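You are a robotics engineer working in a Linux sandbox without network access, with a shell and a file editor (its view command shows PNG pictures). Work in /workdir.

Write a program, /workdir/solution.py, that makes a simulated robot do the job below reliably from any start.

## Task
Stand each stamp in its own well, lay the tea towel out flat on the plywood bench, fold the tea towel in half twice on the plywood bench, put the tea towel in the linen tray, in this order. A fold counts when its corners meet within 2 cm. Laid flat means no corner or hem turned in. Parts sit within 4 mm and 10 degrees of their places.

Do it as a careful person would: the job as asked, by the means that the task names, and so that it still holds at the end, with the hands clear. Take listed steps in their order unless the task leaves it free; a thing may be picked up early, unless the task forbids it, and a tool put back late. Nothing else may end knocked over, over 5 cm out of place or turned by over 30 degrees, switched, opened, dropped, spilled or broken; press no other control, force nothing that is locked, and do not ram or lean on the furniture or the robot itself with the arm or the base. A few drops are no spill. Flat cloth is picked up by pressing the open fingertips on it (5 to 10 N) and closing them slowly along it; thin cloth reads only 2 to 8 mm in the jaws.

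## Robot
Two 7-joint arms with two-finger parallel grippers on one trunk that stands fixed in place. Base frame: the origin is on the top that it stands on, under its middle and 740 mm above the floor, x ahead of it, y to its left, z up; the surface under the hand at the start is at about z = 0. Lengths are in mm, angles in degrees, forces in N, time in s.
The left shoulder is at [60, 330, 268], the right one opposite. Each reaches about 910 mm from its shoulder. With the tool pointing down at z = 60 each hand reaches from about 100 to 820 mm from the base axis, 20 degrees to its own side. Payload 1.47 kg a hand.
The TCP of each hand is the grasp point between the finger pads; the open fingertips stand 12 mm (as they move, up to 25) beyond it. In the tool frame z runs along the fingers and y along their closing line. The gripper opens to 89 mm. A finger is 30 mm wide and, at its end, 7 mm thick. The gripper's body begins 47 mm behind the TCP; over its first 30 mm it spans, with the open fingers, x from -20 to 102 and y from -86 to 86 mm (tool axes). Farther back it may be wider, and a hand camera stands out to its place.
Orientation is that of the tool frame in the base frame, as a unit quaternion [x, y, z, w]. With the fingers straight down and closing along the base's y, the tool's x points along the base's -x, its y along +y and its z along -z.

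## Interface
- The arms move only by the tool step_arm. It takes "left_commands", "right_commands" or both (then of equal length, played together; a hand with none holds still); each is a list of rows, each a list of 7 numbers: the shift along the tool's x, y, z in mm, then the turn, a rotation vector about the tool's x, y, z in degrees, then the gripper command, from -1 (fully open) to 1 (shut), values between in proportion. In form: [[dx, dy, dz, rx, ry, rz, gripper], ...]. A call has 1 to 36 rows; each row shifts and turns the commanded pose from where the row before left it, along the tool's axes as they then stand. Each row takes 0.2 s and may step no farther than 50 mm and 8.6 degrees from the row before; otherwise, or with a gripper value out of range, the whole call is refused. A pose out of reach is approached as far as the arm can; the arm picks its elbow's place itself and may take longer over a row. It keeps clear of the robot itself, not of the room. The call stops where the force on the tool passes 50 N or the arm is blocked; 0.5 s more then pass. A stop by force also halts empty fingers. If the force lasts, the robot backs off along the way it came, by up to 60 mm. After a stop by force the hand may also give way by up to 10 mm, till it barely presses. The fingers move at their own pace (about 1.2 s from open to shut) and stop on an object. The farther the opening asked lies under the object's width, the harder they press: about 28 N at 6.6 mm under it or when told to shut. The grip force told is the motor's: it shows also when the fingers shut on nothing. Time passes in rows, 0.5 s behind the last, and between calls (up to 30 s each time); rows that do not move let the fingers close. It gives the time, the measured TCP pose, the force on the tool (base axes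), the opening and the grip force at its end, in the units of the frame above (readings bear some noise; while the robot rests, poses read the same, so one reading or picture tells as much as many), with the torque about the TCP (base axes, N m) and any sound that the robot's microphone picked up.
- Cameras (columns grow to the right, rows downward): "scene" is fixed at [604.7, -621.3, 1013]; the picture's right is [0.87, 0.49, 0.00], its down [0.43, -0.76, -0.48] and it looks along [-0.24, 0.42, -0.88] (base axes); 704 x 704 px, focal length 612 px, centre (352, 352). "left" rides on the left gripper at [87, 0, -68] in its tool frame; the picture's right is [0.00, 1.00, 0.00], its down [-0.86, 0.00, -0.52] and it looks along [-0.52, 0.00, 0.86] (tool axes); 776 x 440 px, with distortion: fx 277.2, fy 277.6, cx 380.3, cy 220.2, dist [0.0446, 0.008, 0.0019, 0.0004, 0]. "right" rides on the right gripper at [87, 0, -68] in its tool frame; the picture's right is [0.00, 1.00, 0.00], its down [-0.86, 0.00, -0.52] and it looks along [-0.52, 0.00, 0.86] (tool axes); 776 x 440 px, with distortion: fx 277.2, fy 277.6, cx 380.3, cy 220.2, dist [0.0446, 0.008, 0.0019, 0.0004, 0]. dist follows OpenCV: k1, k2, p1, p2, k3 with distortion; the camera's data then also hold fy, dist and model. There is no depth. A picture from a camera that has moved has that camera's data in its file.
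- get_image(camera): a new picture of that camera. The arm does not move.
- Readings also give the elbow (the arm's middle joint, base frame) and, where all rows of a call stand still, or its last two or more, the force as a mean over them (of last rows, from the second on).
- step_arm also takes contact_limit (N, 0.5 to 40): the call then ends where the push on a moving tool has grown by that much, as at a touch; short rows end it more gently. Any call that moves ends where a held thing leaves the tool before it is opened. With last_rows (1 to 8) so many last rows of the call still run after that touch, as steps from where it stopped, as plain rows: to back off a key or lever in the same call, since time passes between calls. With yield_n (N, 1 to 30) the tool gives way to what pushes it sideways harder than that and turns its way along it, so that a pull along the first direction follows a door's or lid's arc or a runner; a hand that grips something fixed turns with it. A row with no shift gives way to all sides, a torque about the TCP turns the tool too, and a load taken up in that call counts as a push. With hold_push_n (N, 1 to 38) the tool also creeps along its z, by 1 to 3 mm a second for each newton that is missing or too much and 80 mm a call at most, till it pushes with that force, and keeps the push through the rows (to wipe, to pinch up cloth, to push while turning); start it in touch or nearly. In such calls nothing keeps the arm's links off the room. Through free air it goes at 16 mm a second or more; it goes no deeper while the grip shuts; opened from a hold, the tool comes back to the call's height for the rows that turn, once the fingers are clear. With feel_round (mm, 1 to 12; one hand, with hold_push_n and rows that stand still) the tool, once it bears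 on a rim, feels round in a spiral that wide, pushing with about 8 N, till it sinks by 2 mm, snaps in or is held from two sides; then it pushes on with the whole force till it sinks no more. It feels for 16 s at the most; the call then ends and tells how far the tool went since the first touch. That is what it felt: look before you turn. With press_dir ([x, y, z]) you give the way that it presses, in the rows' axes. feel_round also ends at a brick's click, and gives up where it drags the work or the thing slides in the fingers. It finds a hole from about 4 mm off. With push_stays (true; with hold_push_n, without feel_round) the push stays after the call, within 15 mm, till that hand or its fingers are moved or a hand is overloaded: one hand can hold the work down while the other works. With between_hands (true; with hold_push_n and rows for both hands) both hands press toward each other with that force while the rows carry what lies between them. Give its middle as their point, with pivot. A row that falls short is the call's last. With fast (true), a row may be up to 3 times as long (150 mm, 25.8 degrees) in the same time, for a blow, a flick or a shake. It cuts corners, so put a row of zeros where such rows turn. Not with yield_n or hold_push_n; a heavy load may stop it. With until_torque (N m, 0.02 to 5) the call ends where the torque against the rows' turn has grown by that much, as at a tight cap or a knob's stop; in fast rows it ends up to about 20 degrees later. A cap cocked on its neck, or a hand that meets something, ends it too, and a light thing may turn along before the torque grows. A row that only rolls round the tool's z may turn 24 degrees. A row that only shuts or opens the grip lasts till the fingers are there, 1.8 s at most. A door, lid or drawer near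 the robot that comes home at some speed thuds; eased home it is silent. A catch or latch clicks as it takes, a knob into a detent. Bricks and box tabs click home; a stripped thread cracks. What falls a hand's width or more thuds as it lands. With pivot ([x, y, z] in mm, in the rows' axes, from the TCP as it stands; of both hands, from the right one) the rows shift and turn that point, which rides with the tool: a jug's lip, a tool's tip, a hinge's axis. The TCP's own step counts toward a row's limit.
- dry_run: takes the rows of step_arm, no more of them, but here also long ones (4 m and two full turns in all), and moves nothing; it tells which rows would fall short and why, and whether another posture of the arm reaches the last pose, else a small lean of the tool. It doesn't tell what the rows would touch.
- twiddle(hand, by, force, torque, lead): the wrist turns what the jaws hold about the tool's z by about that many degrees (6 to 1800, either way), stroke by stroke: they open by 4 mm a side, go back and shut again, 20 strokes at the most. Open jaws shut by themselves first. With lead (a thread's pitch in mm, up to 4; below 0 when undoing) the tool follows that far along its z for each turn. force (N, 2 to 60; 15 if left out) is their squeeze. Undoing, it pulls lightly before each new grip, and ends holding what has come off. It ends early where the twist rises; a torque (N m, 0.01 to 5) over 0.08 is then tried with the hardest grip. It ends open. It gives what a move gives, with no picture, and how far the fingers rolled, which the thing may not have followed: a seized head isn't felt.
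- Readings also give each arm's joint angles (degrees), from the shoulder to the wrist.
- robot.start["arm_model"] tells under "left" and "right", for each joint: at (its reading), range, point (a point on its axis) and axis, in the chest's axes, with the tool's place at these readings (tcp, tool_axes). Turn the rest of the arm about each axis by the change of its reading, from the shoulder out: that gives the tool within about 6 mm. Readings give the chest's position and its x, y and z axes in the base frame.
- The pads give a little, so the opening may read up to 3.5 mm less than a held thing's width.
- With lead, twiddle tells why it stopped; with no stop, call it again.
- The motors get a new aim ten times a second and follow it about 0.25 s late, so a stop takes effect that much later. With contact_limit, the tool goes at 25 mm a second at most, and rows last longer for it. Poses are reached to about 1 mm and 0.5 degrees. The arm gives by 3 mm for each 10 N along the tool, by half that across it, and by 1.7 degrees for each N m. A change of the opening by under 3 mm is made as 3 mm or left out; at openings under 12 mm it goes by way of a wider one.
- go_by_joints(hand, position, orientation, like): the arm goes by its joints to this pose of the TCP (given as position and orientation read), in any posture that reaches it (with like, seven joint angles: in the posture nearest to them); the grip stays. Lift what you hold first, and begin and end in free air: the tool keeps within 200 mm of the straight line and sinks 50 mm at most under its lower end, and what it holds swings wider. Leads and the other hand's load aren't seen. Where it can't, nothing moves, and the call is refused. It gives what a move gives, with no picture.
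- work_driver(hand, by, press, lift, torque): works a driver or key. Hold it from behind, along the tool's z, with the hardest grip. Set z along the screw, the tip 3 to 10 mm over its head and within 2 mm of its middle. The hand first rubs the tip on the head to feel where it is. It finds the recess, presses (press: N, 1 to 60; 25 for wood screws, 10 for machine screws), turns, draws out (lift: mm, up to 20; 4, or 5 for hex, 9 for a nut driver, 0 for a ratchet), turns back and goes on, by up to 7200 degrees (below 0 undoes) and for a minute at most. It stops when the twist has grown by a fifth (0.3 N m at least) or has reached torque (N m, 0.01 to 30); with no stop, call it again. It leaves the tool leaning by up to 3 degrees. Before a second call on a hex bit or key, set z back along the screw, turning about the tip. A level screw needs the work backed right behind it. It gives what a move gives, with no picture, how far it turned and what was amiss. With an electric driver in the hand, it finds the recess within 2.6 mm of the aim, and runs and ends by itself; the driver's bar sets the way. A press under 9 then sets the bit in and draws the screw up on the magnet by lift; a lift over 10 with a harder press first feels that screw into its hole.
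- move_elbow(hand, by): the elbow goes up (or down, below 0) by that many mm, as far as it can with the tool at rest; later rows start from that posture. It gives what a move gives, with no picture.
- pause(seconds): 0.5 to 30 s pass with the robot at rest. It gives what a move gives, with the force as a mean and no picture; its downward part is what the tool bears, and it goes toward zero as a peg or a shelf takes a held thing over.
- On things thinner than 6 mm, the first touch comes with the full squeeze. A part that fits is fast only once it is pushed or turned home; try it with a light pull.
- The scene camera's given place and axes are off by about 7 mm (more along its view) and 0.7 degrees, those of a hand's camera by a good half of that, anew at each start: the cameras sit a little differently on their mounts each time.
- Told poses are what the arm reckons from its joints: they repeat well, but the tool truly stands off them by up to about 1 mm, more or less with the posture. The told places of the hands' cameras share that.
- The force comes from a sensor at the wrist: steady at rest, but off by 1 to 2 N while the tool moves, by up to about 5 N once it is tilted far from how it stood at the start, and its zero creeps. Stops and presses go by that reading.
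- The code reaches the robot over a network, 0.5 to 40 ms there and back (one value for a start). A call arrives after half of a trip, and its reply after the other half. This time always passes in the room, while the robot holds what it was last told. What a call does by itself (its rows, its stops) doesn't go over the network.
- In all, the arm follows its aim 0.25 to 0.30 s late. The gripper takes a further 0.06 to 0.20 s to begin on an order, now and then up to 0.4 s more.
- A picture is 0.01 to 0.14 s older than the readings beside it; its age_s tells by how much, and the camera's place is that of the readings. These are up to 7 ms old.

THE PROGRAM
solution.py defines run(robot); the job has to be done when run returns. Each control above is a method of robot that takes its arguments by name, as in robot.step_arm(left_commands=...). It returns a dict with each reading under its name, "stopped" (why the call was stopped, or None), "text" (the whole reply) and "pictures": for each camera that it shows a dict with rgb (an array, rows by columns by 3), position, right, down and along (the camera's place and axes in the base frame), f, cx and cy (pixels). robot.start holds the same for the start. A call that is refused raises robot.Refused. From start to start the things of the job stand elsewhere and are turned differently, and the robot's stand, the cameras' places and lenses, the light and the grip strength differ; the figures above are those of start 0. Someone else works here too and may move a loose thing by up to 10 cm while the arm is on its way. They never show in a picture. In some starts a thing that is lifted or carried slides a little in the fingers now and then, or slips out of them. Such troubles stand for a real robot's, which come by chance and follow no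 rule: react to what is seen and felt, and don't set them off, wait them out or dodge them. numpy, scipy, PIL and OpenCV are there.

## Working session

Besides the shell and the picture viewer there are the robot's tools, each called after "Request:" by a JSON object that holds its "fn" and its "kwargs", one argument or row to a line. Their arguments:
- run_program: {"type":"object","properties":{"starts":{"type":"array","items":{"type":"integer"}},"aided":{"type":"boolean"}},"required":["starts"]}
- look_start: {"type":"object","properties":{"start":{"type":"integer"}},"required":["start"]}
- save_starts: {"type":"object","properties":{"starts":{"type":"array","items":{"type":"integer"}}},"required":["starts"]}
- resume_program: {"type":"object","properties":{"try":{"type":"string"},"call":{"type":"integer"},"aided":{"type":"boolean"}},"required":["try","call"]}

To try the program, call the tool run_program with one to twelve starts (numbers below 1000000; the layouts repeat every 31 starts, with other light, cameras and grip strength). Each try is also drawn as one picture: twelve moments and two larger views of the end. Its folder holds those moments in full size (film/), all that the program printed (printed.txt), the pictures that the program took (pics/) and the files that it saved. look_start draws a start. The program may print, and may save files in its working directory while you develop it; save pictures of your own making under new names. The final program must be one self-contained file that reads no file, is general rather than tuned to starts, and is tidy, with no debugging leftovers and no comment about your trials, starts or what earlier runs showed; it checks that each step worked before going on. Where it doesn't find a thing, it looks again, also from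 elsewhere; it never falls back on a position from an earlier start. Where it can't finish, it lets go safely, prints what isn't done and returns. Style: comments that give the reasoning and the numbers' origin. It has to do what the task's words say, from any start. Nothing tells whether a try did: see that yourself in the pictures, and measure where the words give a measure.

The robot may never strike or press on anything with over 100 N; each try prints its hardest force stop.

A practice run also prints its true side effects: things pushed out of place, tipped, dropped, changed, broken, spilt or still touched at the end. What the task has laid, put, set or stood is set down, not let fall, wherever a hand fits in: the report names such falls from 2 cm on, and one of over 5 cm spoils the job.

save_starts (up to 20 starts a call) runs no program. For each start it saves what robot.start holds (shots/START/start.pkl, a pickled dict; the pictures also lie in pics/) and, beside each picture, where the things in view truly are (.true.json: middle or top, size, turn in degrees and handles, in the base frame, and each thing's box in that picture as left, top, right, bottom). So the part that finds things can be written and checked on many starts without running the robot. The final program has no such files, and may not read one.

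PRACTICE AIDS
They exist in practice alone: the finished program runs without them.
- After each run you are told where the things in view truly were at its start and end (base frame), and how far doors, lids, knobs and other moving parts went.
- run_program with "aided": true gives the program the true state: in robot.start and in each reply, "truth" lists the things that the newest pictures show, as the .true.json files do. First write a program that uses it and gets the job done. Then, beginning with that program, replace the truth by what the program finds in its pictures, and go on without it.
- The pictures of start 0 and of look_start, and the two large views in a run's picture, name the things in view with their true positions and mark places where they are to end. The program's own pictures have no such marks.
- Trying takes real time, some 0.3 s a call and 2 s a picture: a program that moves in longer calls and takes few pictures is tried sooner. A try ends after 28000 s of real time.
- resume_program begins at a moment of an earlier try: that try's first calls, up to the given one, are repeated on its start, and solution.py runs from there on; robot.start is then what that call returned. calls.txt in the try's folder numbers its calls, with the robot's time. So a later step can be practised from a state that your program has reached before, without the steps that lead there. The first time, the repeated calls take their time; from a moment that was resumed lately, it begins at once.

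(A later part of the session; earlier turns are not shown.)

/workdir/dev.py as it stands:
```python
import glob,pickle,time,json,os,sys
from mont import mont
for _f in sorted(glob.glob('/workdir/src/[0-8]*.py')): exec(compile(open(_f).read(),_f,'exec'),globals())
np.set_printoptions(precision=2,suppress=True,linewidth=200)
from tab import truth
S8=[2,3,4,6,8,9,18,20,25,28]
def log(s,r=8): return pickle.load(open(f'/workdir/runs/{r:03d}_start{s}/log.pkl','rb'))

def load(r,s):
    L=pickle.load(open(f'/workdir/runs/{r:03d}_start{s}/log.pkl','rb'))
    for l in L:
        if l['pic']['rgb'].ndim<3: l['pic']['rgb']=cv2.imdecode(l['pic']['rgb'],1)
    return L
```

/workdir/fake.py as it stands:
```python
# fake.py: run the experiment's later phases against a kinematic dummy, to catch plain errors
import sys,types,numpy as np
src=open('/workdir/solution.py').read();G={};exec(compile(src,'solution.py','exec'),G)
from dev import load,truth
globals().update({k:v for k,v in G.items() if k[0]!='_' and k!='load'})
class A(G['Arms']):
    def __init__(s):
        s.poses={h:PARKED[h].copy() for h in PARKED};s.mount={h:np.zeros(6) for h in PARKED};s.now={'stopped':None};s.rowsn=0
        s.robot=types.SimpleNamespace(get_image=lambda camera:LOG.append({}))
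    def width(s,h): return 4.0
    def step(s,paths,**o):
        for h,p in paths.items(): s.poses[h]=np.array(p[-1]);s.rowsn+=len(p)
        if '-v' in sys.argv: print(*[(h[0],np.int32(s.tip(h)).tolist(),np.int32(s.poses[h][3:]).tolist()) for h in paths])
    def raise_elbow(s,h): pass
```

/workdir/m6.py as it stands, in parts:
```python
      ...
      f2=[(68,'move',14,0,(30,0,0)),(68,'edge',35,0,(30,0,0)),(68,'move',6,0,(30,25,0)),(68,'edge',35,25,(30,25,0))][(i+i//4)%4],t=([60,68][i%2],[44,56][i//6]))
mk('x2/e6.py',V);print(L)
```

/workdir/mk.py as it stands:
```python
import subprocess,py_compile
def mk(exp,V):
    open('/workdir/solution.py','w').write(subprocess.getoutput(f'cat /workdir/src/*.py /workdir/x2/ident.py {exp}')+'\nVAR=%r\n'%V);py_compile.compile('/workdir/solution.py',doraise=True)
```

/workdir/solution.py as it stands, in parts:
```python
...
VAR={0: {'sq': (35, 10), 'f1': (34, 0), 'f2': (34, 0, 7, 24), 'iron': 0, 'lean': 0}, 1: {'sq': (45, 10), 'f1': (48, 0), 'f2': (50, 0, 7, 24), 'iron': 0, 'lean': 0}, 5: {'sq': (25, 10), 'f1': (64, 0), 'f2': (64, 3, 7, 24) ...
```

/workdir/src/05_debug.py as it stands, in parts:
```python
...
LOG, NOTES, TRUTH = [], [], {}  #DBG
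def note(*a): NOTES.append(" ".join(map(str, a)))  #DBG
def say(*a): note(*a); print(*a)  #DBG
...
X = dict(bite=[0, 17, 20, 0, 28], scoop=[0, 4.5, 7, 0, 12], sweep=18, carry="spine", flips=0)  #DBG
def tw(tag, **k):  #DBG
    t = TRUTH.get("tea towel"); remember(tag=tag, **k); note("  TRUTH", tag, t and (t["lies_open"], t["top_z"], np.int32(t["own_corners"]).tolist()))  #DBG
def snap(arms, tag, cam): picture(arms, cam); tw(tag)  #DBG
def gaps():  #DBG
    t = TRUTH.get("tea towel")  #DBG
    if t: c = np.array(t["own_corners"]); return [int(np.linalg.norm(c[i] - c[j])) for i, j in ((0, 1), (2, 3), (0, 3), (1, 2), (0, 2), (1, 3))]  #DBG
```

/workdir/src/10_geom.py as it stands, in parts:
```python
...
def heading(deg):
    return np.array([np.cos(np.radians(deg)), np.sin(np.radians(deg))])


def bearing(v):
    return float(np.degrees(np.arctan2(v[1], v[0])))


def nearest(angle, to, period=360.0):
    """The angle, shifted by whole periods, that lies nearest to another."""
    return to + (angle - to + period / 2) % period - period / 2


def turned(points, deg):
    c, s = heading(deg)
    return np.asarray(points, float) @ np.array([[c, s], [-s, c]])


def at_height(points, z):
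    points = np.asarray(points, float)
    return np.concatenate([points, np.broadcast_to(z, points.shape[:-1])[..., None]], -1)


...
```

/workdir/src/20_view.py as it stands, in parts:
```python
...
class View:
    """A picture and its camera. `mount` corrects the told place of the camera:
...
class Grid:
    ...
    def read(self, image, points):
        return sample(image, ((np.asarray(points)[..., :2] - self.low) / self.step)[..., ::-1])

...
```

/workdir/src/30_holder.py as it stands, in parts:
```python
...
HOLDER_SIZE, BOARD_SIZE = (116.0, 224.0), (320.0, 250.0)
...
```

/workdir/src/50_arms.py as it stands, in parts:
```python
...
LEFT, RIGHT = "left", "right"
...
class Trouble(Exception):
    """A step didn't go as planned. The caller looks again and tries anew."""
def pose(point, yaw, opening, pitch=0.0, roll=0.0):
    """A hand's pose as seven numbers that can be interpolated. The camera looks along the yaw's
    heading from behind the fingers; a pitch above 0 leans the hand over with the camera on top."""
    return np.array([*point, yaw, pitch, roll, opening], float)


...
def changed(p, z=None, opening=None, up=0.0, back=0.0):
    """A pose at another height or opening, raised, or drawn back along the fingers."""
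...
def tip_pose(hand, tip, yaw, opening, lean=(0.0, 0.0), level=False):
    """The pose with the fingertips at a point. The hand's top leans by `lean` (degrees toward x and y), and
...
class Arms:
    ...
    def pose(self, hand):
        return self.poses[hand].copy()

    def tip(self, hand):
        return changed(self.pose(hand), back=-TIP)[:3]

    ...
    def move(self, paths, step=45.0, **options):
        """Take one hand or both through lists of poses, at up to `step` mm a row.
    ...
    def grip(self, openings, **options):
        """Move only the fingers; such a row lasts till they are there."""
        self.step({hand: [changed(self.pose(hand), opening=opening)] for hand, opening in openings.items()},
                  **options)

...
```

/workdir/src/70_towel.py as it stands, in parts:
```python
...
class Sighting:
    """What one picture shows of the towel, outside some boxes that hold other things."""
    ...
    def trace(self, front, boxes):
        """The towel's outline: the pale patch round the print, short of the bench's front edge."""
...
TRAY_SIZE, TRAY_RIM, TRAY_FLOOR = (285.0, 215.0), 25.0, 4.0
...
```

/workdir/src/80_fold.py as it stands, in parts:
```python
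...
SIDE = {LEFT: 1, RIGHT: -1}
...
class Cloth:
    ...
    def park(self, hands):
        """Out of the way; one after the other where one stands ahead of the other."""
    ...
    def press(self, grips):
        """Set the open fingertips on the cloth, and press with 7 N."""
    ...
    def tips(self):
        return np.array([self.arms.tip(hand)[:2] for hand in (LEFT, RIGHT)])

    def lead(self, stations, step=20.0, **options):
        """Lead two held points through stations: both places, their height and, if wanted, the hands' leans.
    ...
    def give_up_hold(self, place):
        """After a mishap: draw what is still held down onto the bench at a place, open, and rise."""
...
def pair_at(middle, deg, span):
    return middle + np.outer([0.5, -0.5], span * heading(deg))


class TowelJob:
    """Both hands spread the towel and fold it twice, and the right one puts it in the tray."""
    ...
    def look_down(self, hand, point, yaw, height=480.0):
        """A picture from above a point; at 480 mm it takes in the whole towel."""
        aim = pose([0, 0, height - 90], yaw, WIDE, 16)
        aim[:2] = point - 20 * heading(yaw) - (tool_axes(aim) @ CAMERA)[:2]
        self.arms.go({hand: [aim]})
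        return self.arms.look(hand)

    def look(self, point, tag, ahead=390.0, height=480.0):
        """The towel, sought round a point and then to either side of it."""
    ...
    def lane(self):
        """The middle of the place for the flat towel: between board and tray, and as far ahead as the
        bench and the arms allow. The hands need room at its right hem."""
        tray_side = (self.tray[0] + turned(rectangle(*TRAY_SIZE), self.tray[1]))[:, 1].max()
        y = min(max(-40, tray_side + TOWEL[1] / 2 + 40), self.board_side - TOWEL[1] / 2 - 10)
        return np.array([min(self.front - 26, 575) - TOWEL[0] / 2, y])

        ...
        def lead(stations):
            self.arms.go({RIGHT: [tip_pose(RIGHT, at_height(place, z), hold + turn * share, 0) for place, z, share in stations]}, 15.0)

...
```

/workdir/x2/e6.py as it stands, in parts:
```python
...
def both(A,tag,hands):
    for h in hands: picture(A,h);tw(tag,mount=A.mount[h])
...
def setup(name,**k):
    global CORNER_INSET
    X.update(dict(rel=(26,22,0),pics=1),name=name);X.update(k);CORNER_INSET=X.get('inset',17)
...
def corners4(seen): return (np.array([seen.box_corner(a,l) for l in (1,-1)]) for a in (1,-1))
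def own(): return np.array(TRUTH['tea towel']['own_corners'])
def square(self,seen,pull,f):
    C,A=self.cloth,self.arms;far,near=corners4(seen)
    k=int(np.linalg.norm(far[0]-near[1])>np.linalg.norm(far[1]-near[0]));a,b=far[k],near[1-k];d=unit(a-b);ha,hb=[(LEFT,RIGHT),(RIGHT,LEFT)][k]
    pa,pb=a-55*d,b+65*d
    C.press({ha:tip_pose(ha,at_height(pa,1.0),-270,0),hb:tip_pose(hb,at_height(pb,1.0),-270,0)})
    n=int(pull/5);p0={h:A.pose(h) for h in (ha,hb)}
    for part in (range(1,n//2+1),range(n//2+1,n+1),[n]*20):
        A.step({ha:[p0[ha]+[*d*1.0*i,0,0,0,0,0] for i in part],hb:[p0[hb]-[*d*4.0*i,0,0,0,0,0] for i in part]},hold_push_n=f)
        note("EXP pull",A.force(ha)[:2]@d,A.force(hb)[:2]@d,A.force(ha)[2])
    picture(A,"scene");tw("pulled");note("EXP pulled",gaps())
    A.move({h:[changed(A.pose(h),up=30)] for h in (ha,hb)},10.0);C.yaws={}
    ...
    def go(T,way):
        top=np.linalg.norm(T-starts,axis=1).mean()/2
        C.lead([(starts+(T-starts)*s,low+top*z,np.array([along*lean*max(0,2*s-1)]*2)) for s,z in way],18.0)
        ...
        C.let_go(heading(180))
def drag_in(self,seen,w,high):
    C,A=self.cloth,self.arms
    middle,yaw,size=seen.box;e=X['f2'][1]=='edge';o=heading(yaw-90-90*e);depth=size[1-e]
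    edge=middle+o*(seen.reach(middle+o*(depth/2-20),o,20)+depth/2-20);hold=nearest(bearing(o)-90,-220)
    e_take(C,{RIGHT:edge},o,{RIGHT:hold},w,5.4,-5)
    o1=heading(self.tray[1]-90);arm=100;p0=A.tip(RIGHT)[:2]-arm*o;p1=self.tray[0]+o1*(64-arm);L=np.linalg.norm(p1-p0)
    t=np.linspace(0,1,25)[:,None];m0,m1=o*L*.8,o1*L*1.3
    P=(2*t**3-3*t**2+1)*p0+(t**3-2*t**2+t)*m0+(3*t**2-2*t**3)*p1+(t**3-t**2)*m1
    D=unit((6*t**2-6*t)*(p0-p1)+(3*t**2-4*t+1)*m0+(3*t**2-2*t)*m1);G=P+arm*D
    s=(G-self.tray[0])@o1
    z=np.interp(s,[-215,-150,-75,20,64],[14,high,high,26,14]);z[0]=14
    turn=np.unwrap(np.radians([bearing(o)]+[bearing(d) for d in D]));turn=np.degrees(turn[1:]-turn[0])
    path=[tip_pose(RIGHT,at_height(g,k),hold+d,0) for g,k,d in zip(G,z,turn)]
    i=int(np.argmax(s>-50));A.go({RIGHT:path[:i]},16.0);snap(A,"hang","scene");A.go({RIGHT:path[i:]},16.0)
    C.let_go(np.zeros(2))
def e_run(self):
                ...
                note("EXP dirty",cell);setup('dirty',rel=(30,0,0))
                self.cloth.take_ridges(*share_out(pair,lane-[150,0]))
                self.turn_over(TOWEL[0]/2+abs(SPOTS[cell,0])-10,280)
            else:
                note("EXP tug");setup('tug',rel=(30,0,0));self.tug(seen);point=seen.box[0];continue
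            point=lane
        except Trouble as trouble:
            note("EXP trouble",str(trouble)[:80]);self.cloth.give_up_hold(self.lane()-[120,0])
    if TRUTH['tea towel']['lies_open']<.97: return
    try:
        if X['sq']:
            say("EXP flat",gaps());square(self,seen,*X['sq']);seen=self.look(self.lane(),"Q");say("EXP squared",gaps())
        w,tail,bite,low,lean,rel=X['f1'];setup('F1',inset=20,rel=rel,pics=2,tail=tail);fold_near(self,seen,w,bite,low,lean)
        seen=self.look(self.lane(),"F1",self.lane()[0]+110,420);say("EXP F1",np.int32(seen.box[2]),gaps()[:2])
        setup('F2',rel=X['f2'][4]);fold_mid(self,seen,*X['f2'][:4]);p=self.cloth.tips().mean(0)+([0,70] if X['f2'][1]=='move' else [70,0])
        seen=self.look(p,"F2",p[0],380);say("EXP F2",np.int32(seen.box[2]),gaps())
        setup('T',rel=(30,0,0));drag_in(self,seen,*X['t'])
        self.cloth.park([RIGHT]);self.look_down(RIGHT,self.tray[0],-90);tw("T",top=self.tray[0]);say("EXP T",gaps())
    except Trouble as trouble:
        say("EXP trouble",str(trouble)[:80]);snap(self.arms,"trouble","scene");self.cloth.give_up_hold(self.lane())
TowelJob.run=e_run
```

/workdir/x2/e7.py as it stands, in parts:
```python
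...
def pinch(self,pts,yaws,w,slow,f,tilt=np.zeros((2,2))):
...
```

```bash
cd /workdir && python - <<'E'
s=open('x2/e6.py').read()
a=s.index('def square');b=s.index('def drag_in');c=s.index('    if TRUTH[\'tea towel\'][\'lies_open\']<.97: return')
new='''def pinch(self,pts,yaws,w,slow,f,tilt,again=False):
    C,A=self.cloth,self.arms;grips={h:tip_pose(h,at_height(pts[h],1.8*(X['name']=='F2')),yaws[h],w,tilt[i],level=True) for i,h in enumerate(pts)}
    if again:
        A.go({h:[changed(g,up=30)] for h,g in grips.items()});A.move({h:[changed(g,up=2)] for h,g in grips.items()},6.0,contact_limit=5);C.yaws=dict(yaws)
    else: C.press(grips)
    A.step({h:[A.pose(h)]*3 for h in pts},hold_push_n=f)
    if slow: A.step({h:[changed(A.pose(h),opening=o) for o in [*np.linspace(w,12,max(2,int((w-12)/slow)+1))[1:],0,0,0]] for h in pts},hold_push_n=f)
    else: A.grip({h:0.0 for h in pts},hold_push_n=f)
    note("EXP grip",X['name'],[A.width(h) for h in pts],(w,slow,f));both(A,"pinched",[LEFT])
def unpinch(self,w,o,f=5):
    A=self.arms;A.step({h:[A.pose(h)]*3 for h in SIDE},hold_push_n=f)
    A.step({h:[changed(A.pose(h),opening=k)+[*o*(k-4)/2,0,0,0,0,0] for k in [*np.linspace(12,w,int((w-12)/5)+1),w,w]] for h in SIDE},hold_push_n=f)
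    both(A,"open",[LEFT]);A.move({h:[changed(A.pose(h),up=30)] for h in SIDE},10.0);self.cloth.yaws={}
def fold_under(self,whole,d,w,inset,xh,y,back,bias,tilt,low,lower):
    C,A=self.cloth,self.arms;tips=C.tips();span=np.linalg.norm(tips[0]-tips[1]);L=whole-d-w;top=L+12
    start,bar=tips.mean(0),C.bar;edge=np.array([self.front,y]);turn=nearest(90-bar,0);way=L+self.front-xh-13
    C.lead([(pair_at(start+(edge+[30,0]-start)*s,bar+turn*t,span),z,turned(tilt,turn*t)) for s,t,z in ((0,0,50),(.1,.2,top*.4),(.3,.55,top*.75),(.6,.9,top*.95),(1,1,top))],30.0);tilt=turned(tilt,turn)
    both(A,"raised",[LEFT])
    C.lead([(pair_at(edge-[b,0],90,span),z,tilt) for b,z in ((-30,top-75),(80,top-130),(way-110,75),(way,50))],20.0);snap(A,"drawn",LEFT)
    half=whole/2-d-w;fold=xh-whole/2
    C.lead([(pair_at([fold+k*half,y],90,span),z*half,tilt) for k,z in ((-.45,.6),(-.1,.9),(0.05,.93))],18.0);both(A,"apex",[LEFT,RIGHT])
    n,b=lower();o=heading(b-90);T=pair_at(n-o*(d+w-2-bias),b,span);S=C.tips();note("EXP aim",T.tolist())
    C.lead([(S+(T-S)*k+o*e,low+(half*.93-low)*z,tilt) for k,z,e in ((.25,.88,0),(.6,.52,0),(.85,.25,0))],18.0);snap(A,"near",LEFT)
    C.lead([(T+o*back,low+12,tilt),(T+o*back*.6,low+3,tilt),(T,low,tilt)],8.0);note("EXP laid",[A.width(h) for h in SIDE],np.int32([A.tip(h) for h in SIDE]).tolist());both(A,"laid",[LEFT,RIGHT])
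    unpinch(self,w,o)
def f1(self,seen,d,w,slow,f,back):
    far,near=corners4(seen);bar=bearing(far[0]-far[1]);o=heading(bar-90);inset=20
    c=own();low=np.argsort(c[:,0])[:2];note("EXP far",far.tolist())
    pts=far+np.outer([-1,1],heading(bar))*inset-o*(d+w/2)
    for k in range(2):
        pinch(self,dict(zip(SIDE,pts)),{LEFT:nearest(bar+180,-90),RIGHT:nearest(bar,-270)},w,slow,f,np.zeros((2,2)),k)
        if min(self.arms.width(h) for h in SIDE)>1: break
        unpinch(self,w,0*o)
    def lower():
        n=own()[low,:2];n=n[np.argsort(-n[:,1])];return n.mean(0),bearing(n[0]-n[1])
    fold_under(self,422,d,w,inset,min(self.front-35,560),self.lane()[1],back,4,np.zeros((2,2)),6,lower)
def f2(self,seen,d,tries,back):
    C,A=self.cloth,self.arms;far,near=corners4(seen);c=own();o_=np.argsort(c[:,1]);held,low=o_[:2],o_[2:]
    a=c[held,:2];bar=bearing(a.mean(0)-near[1]);along=heading(bar);o=heading(bar-90);inset=21;tilt=np.array([0*along,-along*10])
    note("EXP side",far.tolist(),near.tolist())
    for k,(w,slow,f) in enumerate(tries):
        a=own()[held,:2];m=a.mean(0);corner=m+along*min((a-m)@along)+o*min((a-m)@o)
        pts={LEFT:corner-along*inset-o*(d+w/2),RIGHT:near[1]+along*inset-o*(d+w/2)}
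        pinch(self,pts,{h:nearest(bar+180,-180) for h in SIDE},w,slow,f,tilt,k);tips=C.tips()
        C.lead([(tips,20,tilt),(tips-o*10,50,tilt)],12.0);both(A,"lifted",[LEFT]);c=own()[held];gap=np.linalg.norm(c[0]-c[1])
        say("EXP try",(w,slow,f),[A.width(h) for h in SIDE],np.int32(c-A.tip(LEFT)).tolist(),'before',np.int32(a[0]-a[1]))
        if c[:,2].min()>18 and gap<np.linalg.norm(a[0]-a[1])+14 and A.width(RIGHT)>1: break
        C.lead([(tips+o*6,16,tilt),(tips,8,tilt)],12.0);unpinch(self,w,0*o);snap(A,"undone",LEFT)
    else: raise Trouble("two layers not held")
    def lower():
        n=own()[low,:2].mean(0);return n-[0,105.5-3],90
    fold_under(self,302,d,w,inset,self.front-35,min(-30,self.board_side-135),back,4,tilt,10,lower)
'''
end='''    if TRUTH['tea towel']['lies_open']<.97: return
    try:
        say("EXP flat",gaps(),np.int32(own()[:,2]))
        setup('F1');f1(self,seen,*X['f1'])
        seen=self.look(self.lane(),"F1",self.lane()[0]+70,420);say("EXP F1",np.int32(seen.box[2]),gaps()[:2])
        setup('F2');f2(self,seen,*X['f2']);p=self.cloth.tips().mean(0)-[40,0]
        seen=self.look(p,"F2",p[0],380);say("EXP F2",np.int32(seen.box[2]),gaps())
        setup('T',rel=(30,0,0));drag_in(self,seen,*X['t'])
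        self.cloth.park([RIGHT]);self.look_down(RIGHT,self.tray[0],-90);tw("T",top=self.tray[0]);say("EXP T",gaps())
    except Trouble as trouble:
        say("EXP trouble",str(trouble)[:80]);snap(self.arms,"trouble","scene");self.cloth.give_up_hold(self.lane())
TowelJob.run=e_run
'''
s=s[:a]+new+s[b:c]+end
s=s.replace("X['f2'][1]=='edge'","1")
open('x2/e8.py','w').write(s)
E
cat > m8.py <<'E'
from mk import mk
L=[0,1,5,18,22,26,30,31,32,36,49,57];V={}
P=[(42,3,10),(50,0,10),(56,4,12),(36,0,12),(46,0,7),(64,4,10)]
for i,s in enumerate(L):
    V[s]=dict(f1=([9,16][i%2],[36,44][i//2%2],0,8,[0,8,14][i%3]),f2=([11,17][i//6],[P[(i+k)%6] for k in range(4)],[0,8,14][i//2%3]),t=([60,68][i%2],50))
mk('x2/e8.py',V);print(L)
E
python m8.py; cat > f2.py <<'E'
from fake import *
a=A();T=TowelJob(a,[(np.array([406,305.]),0.0,BOARD_SIZE),(np.array([336,305.]),0.0,HOLDER_SIZE)]);T.tray=(np.array([386,-426.]),21,TRAY_SIZE);T.front=655
A.force=lambda s,h:np.zeros(3)
L=load(21,1);X.update(VAR[5]);LOG.append({})
def seen(tag):
    l=[l for l in L if l.get('tag')==tag][-1];TRUTH.update(l['truth']);return Sighting(View(l['pic'],l['mount']),T.boxes).trace(655,T.boxes+[T.tray])
G['setup']('F1');G['f1'](T,seen('Q'),*X['f1']);print()
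G['setup']('F2');s=seen('F1')
for c in TRUTH['tea towel']['own_corners']: c[2]=30
G['f2'](T,s,*X['f2']);print()
E
python f2.py -v
```

```text
[0, 1, 5, 18, 22, 26, 30, 31, 32, 36, 49, 57]
('l', [553, 140, 30], [-88, 0, 0, 44])
('r', [561, -126, 30], [-268, 0, 0, 44])
('l', [553, 140, 2], [-88, 0, 0, 44]) ('r', [561, -126, 2], [-268, 0, 0, 44])
('l', [553, 140, 2], [-88, 0, 0, 44]) ('r', [561, -126, 2], [-268, 0, 0, 44])
('l', [553, 140, 2], [-88, 0, 0, 44]) ('r', [561, -126, 2], [-268, 0, 0, 44])
('l', [553, 140, 2], [-88, 0, 0, 0]) ('r', [561, -126, 2], [-268, 0, 0, 0])
('l', [685, 108, 382], [-90, -5, 15, 0]) ('r', [685, -158, 381], [-269, -3, -13, 0])
('l', [204, 108, 50], [-90, 0, 0, 0]) ('r', [204, -158, 49], [-270, 0, 11, 0])
('l', [356, 108, 146], [-90, 0, 0, 0]) ('r', [356, -158, 146], [-270, 0, 0, 0])
('l', [152, 123, 41], [-87, 0, -12, 0]) ('r', [166, -143, 41], [-267, 0, 14, 0])
('l', [116, 126, 6], [-86, 1, -17, 0]) ('r', [132, -140, 6], [-266, -1, 17, 0])
('l', [116, 126, 6], [-86, 1, -17, 0]) ('r', [132, -140, 6], [-266, -1, 17, 0])
('l', [136, 127, 6], [-86, 1, -17, 44]) ('r', [152, -139, 6], [-266, -1, 17, 44])
('l', [136, 127, 36], [-86, 1, -17, 44]) ('r', [152, -139, 36], [-266, -1, 17, 44])

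('l', [400, 220, 275], [-240, 0, 0, 89]) ('r', [380, -430, 355], [-200, 0, 0, 89])
('r', [393, -113, 34], [-176, 10, 0, 56])
('l', [561, -99, 31], [-176, 0, 0, 56])
('l', [561, -99, 3], [-176, 0, 0, 56]) ('r', [393, -113, 6], [-176, 10, 0, 56])
('l', [561, -99, 3], [-176, 0, 0, 56]) ('r', [393, -113, 6], [-176, 10, 0, 56])
('l', [561, -99, 3], [-176, 0, 0, 56]) ('r', [393, -113, 6], [-176, 10, 0, 56])
('l', [561, -99, 3], [-176, 0, 0, 0]) ('r', [393, -113, 6], [-176, 10, 0, 0])
('l', [561, -89, 50], [-176, 0, 0, 0]) ('r', [393, -103, 52], [-176, 9, 0, 0])
EXP try (56, 4, 12) [4.0, 4.0] [[24, -55, -20], [23, -47, -20]] before [ 1 -8]
('l', [685, 54, 247], [-91, -1, 4, 0]) ('r', [685, -114, 249], [-91, 9, 0, 0])
('l', [398, 54, 50], [-91, 0, 0, 0]) ('r', [398, -114, 52], [-91, 9, 0, 0])
('l', [473, 54, 78], [-91, 0, 0, 0]) ('r', [473, -114, 80], [-91, 9, 0, 0])
('l', [512, 132, 27], [-91, 0, 0, 0]) ('r', [512, -36, 29], [-91, 9, 0, 0])
('l', [519, 146, 10], [-91, 0, 0, 0]) ('r', [519, -22, 12], [-91, 9, 0, 0])
('l', [519, 146, 10], [-91, 0, 0, 0]) ('r', [519, -22, 12], [-91, 9, 0, 0])
('l', [545, 146, 10], [-91, 0, 0, 56]) ('r', [545, -22, 12], [-91, 9, 0, 56])
('l', [545, 146, 40], [-91, 0, 0, 56]) ('r', [545, -22, 42], [-91, 9, 0, 56])
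```

```bash
cd /workdir && sed -i 's/return n-\[0,105.5-3\],90/return n-[0,inset+np.linalg.norm(tips[0]-tips[1])\/2],90/' x2/e8.py && python m8.py && python f2.py
```

```text
[0, 1, 5, 18, 22, 26, 30, 31, 32, 36, 49, 57]

EXP try (56, 4, 12) [4.0, 4.0] [[24, -55, -20], [23, -47, -20]] before [ 1 -8]
```

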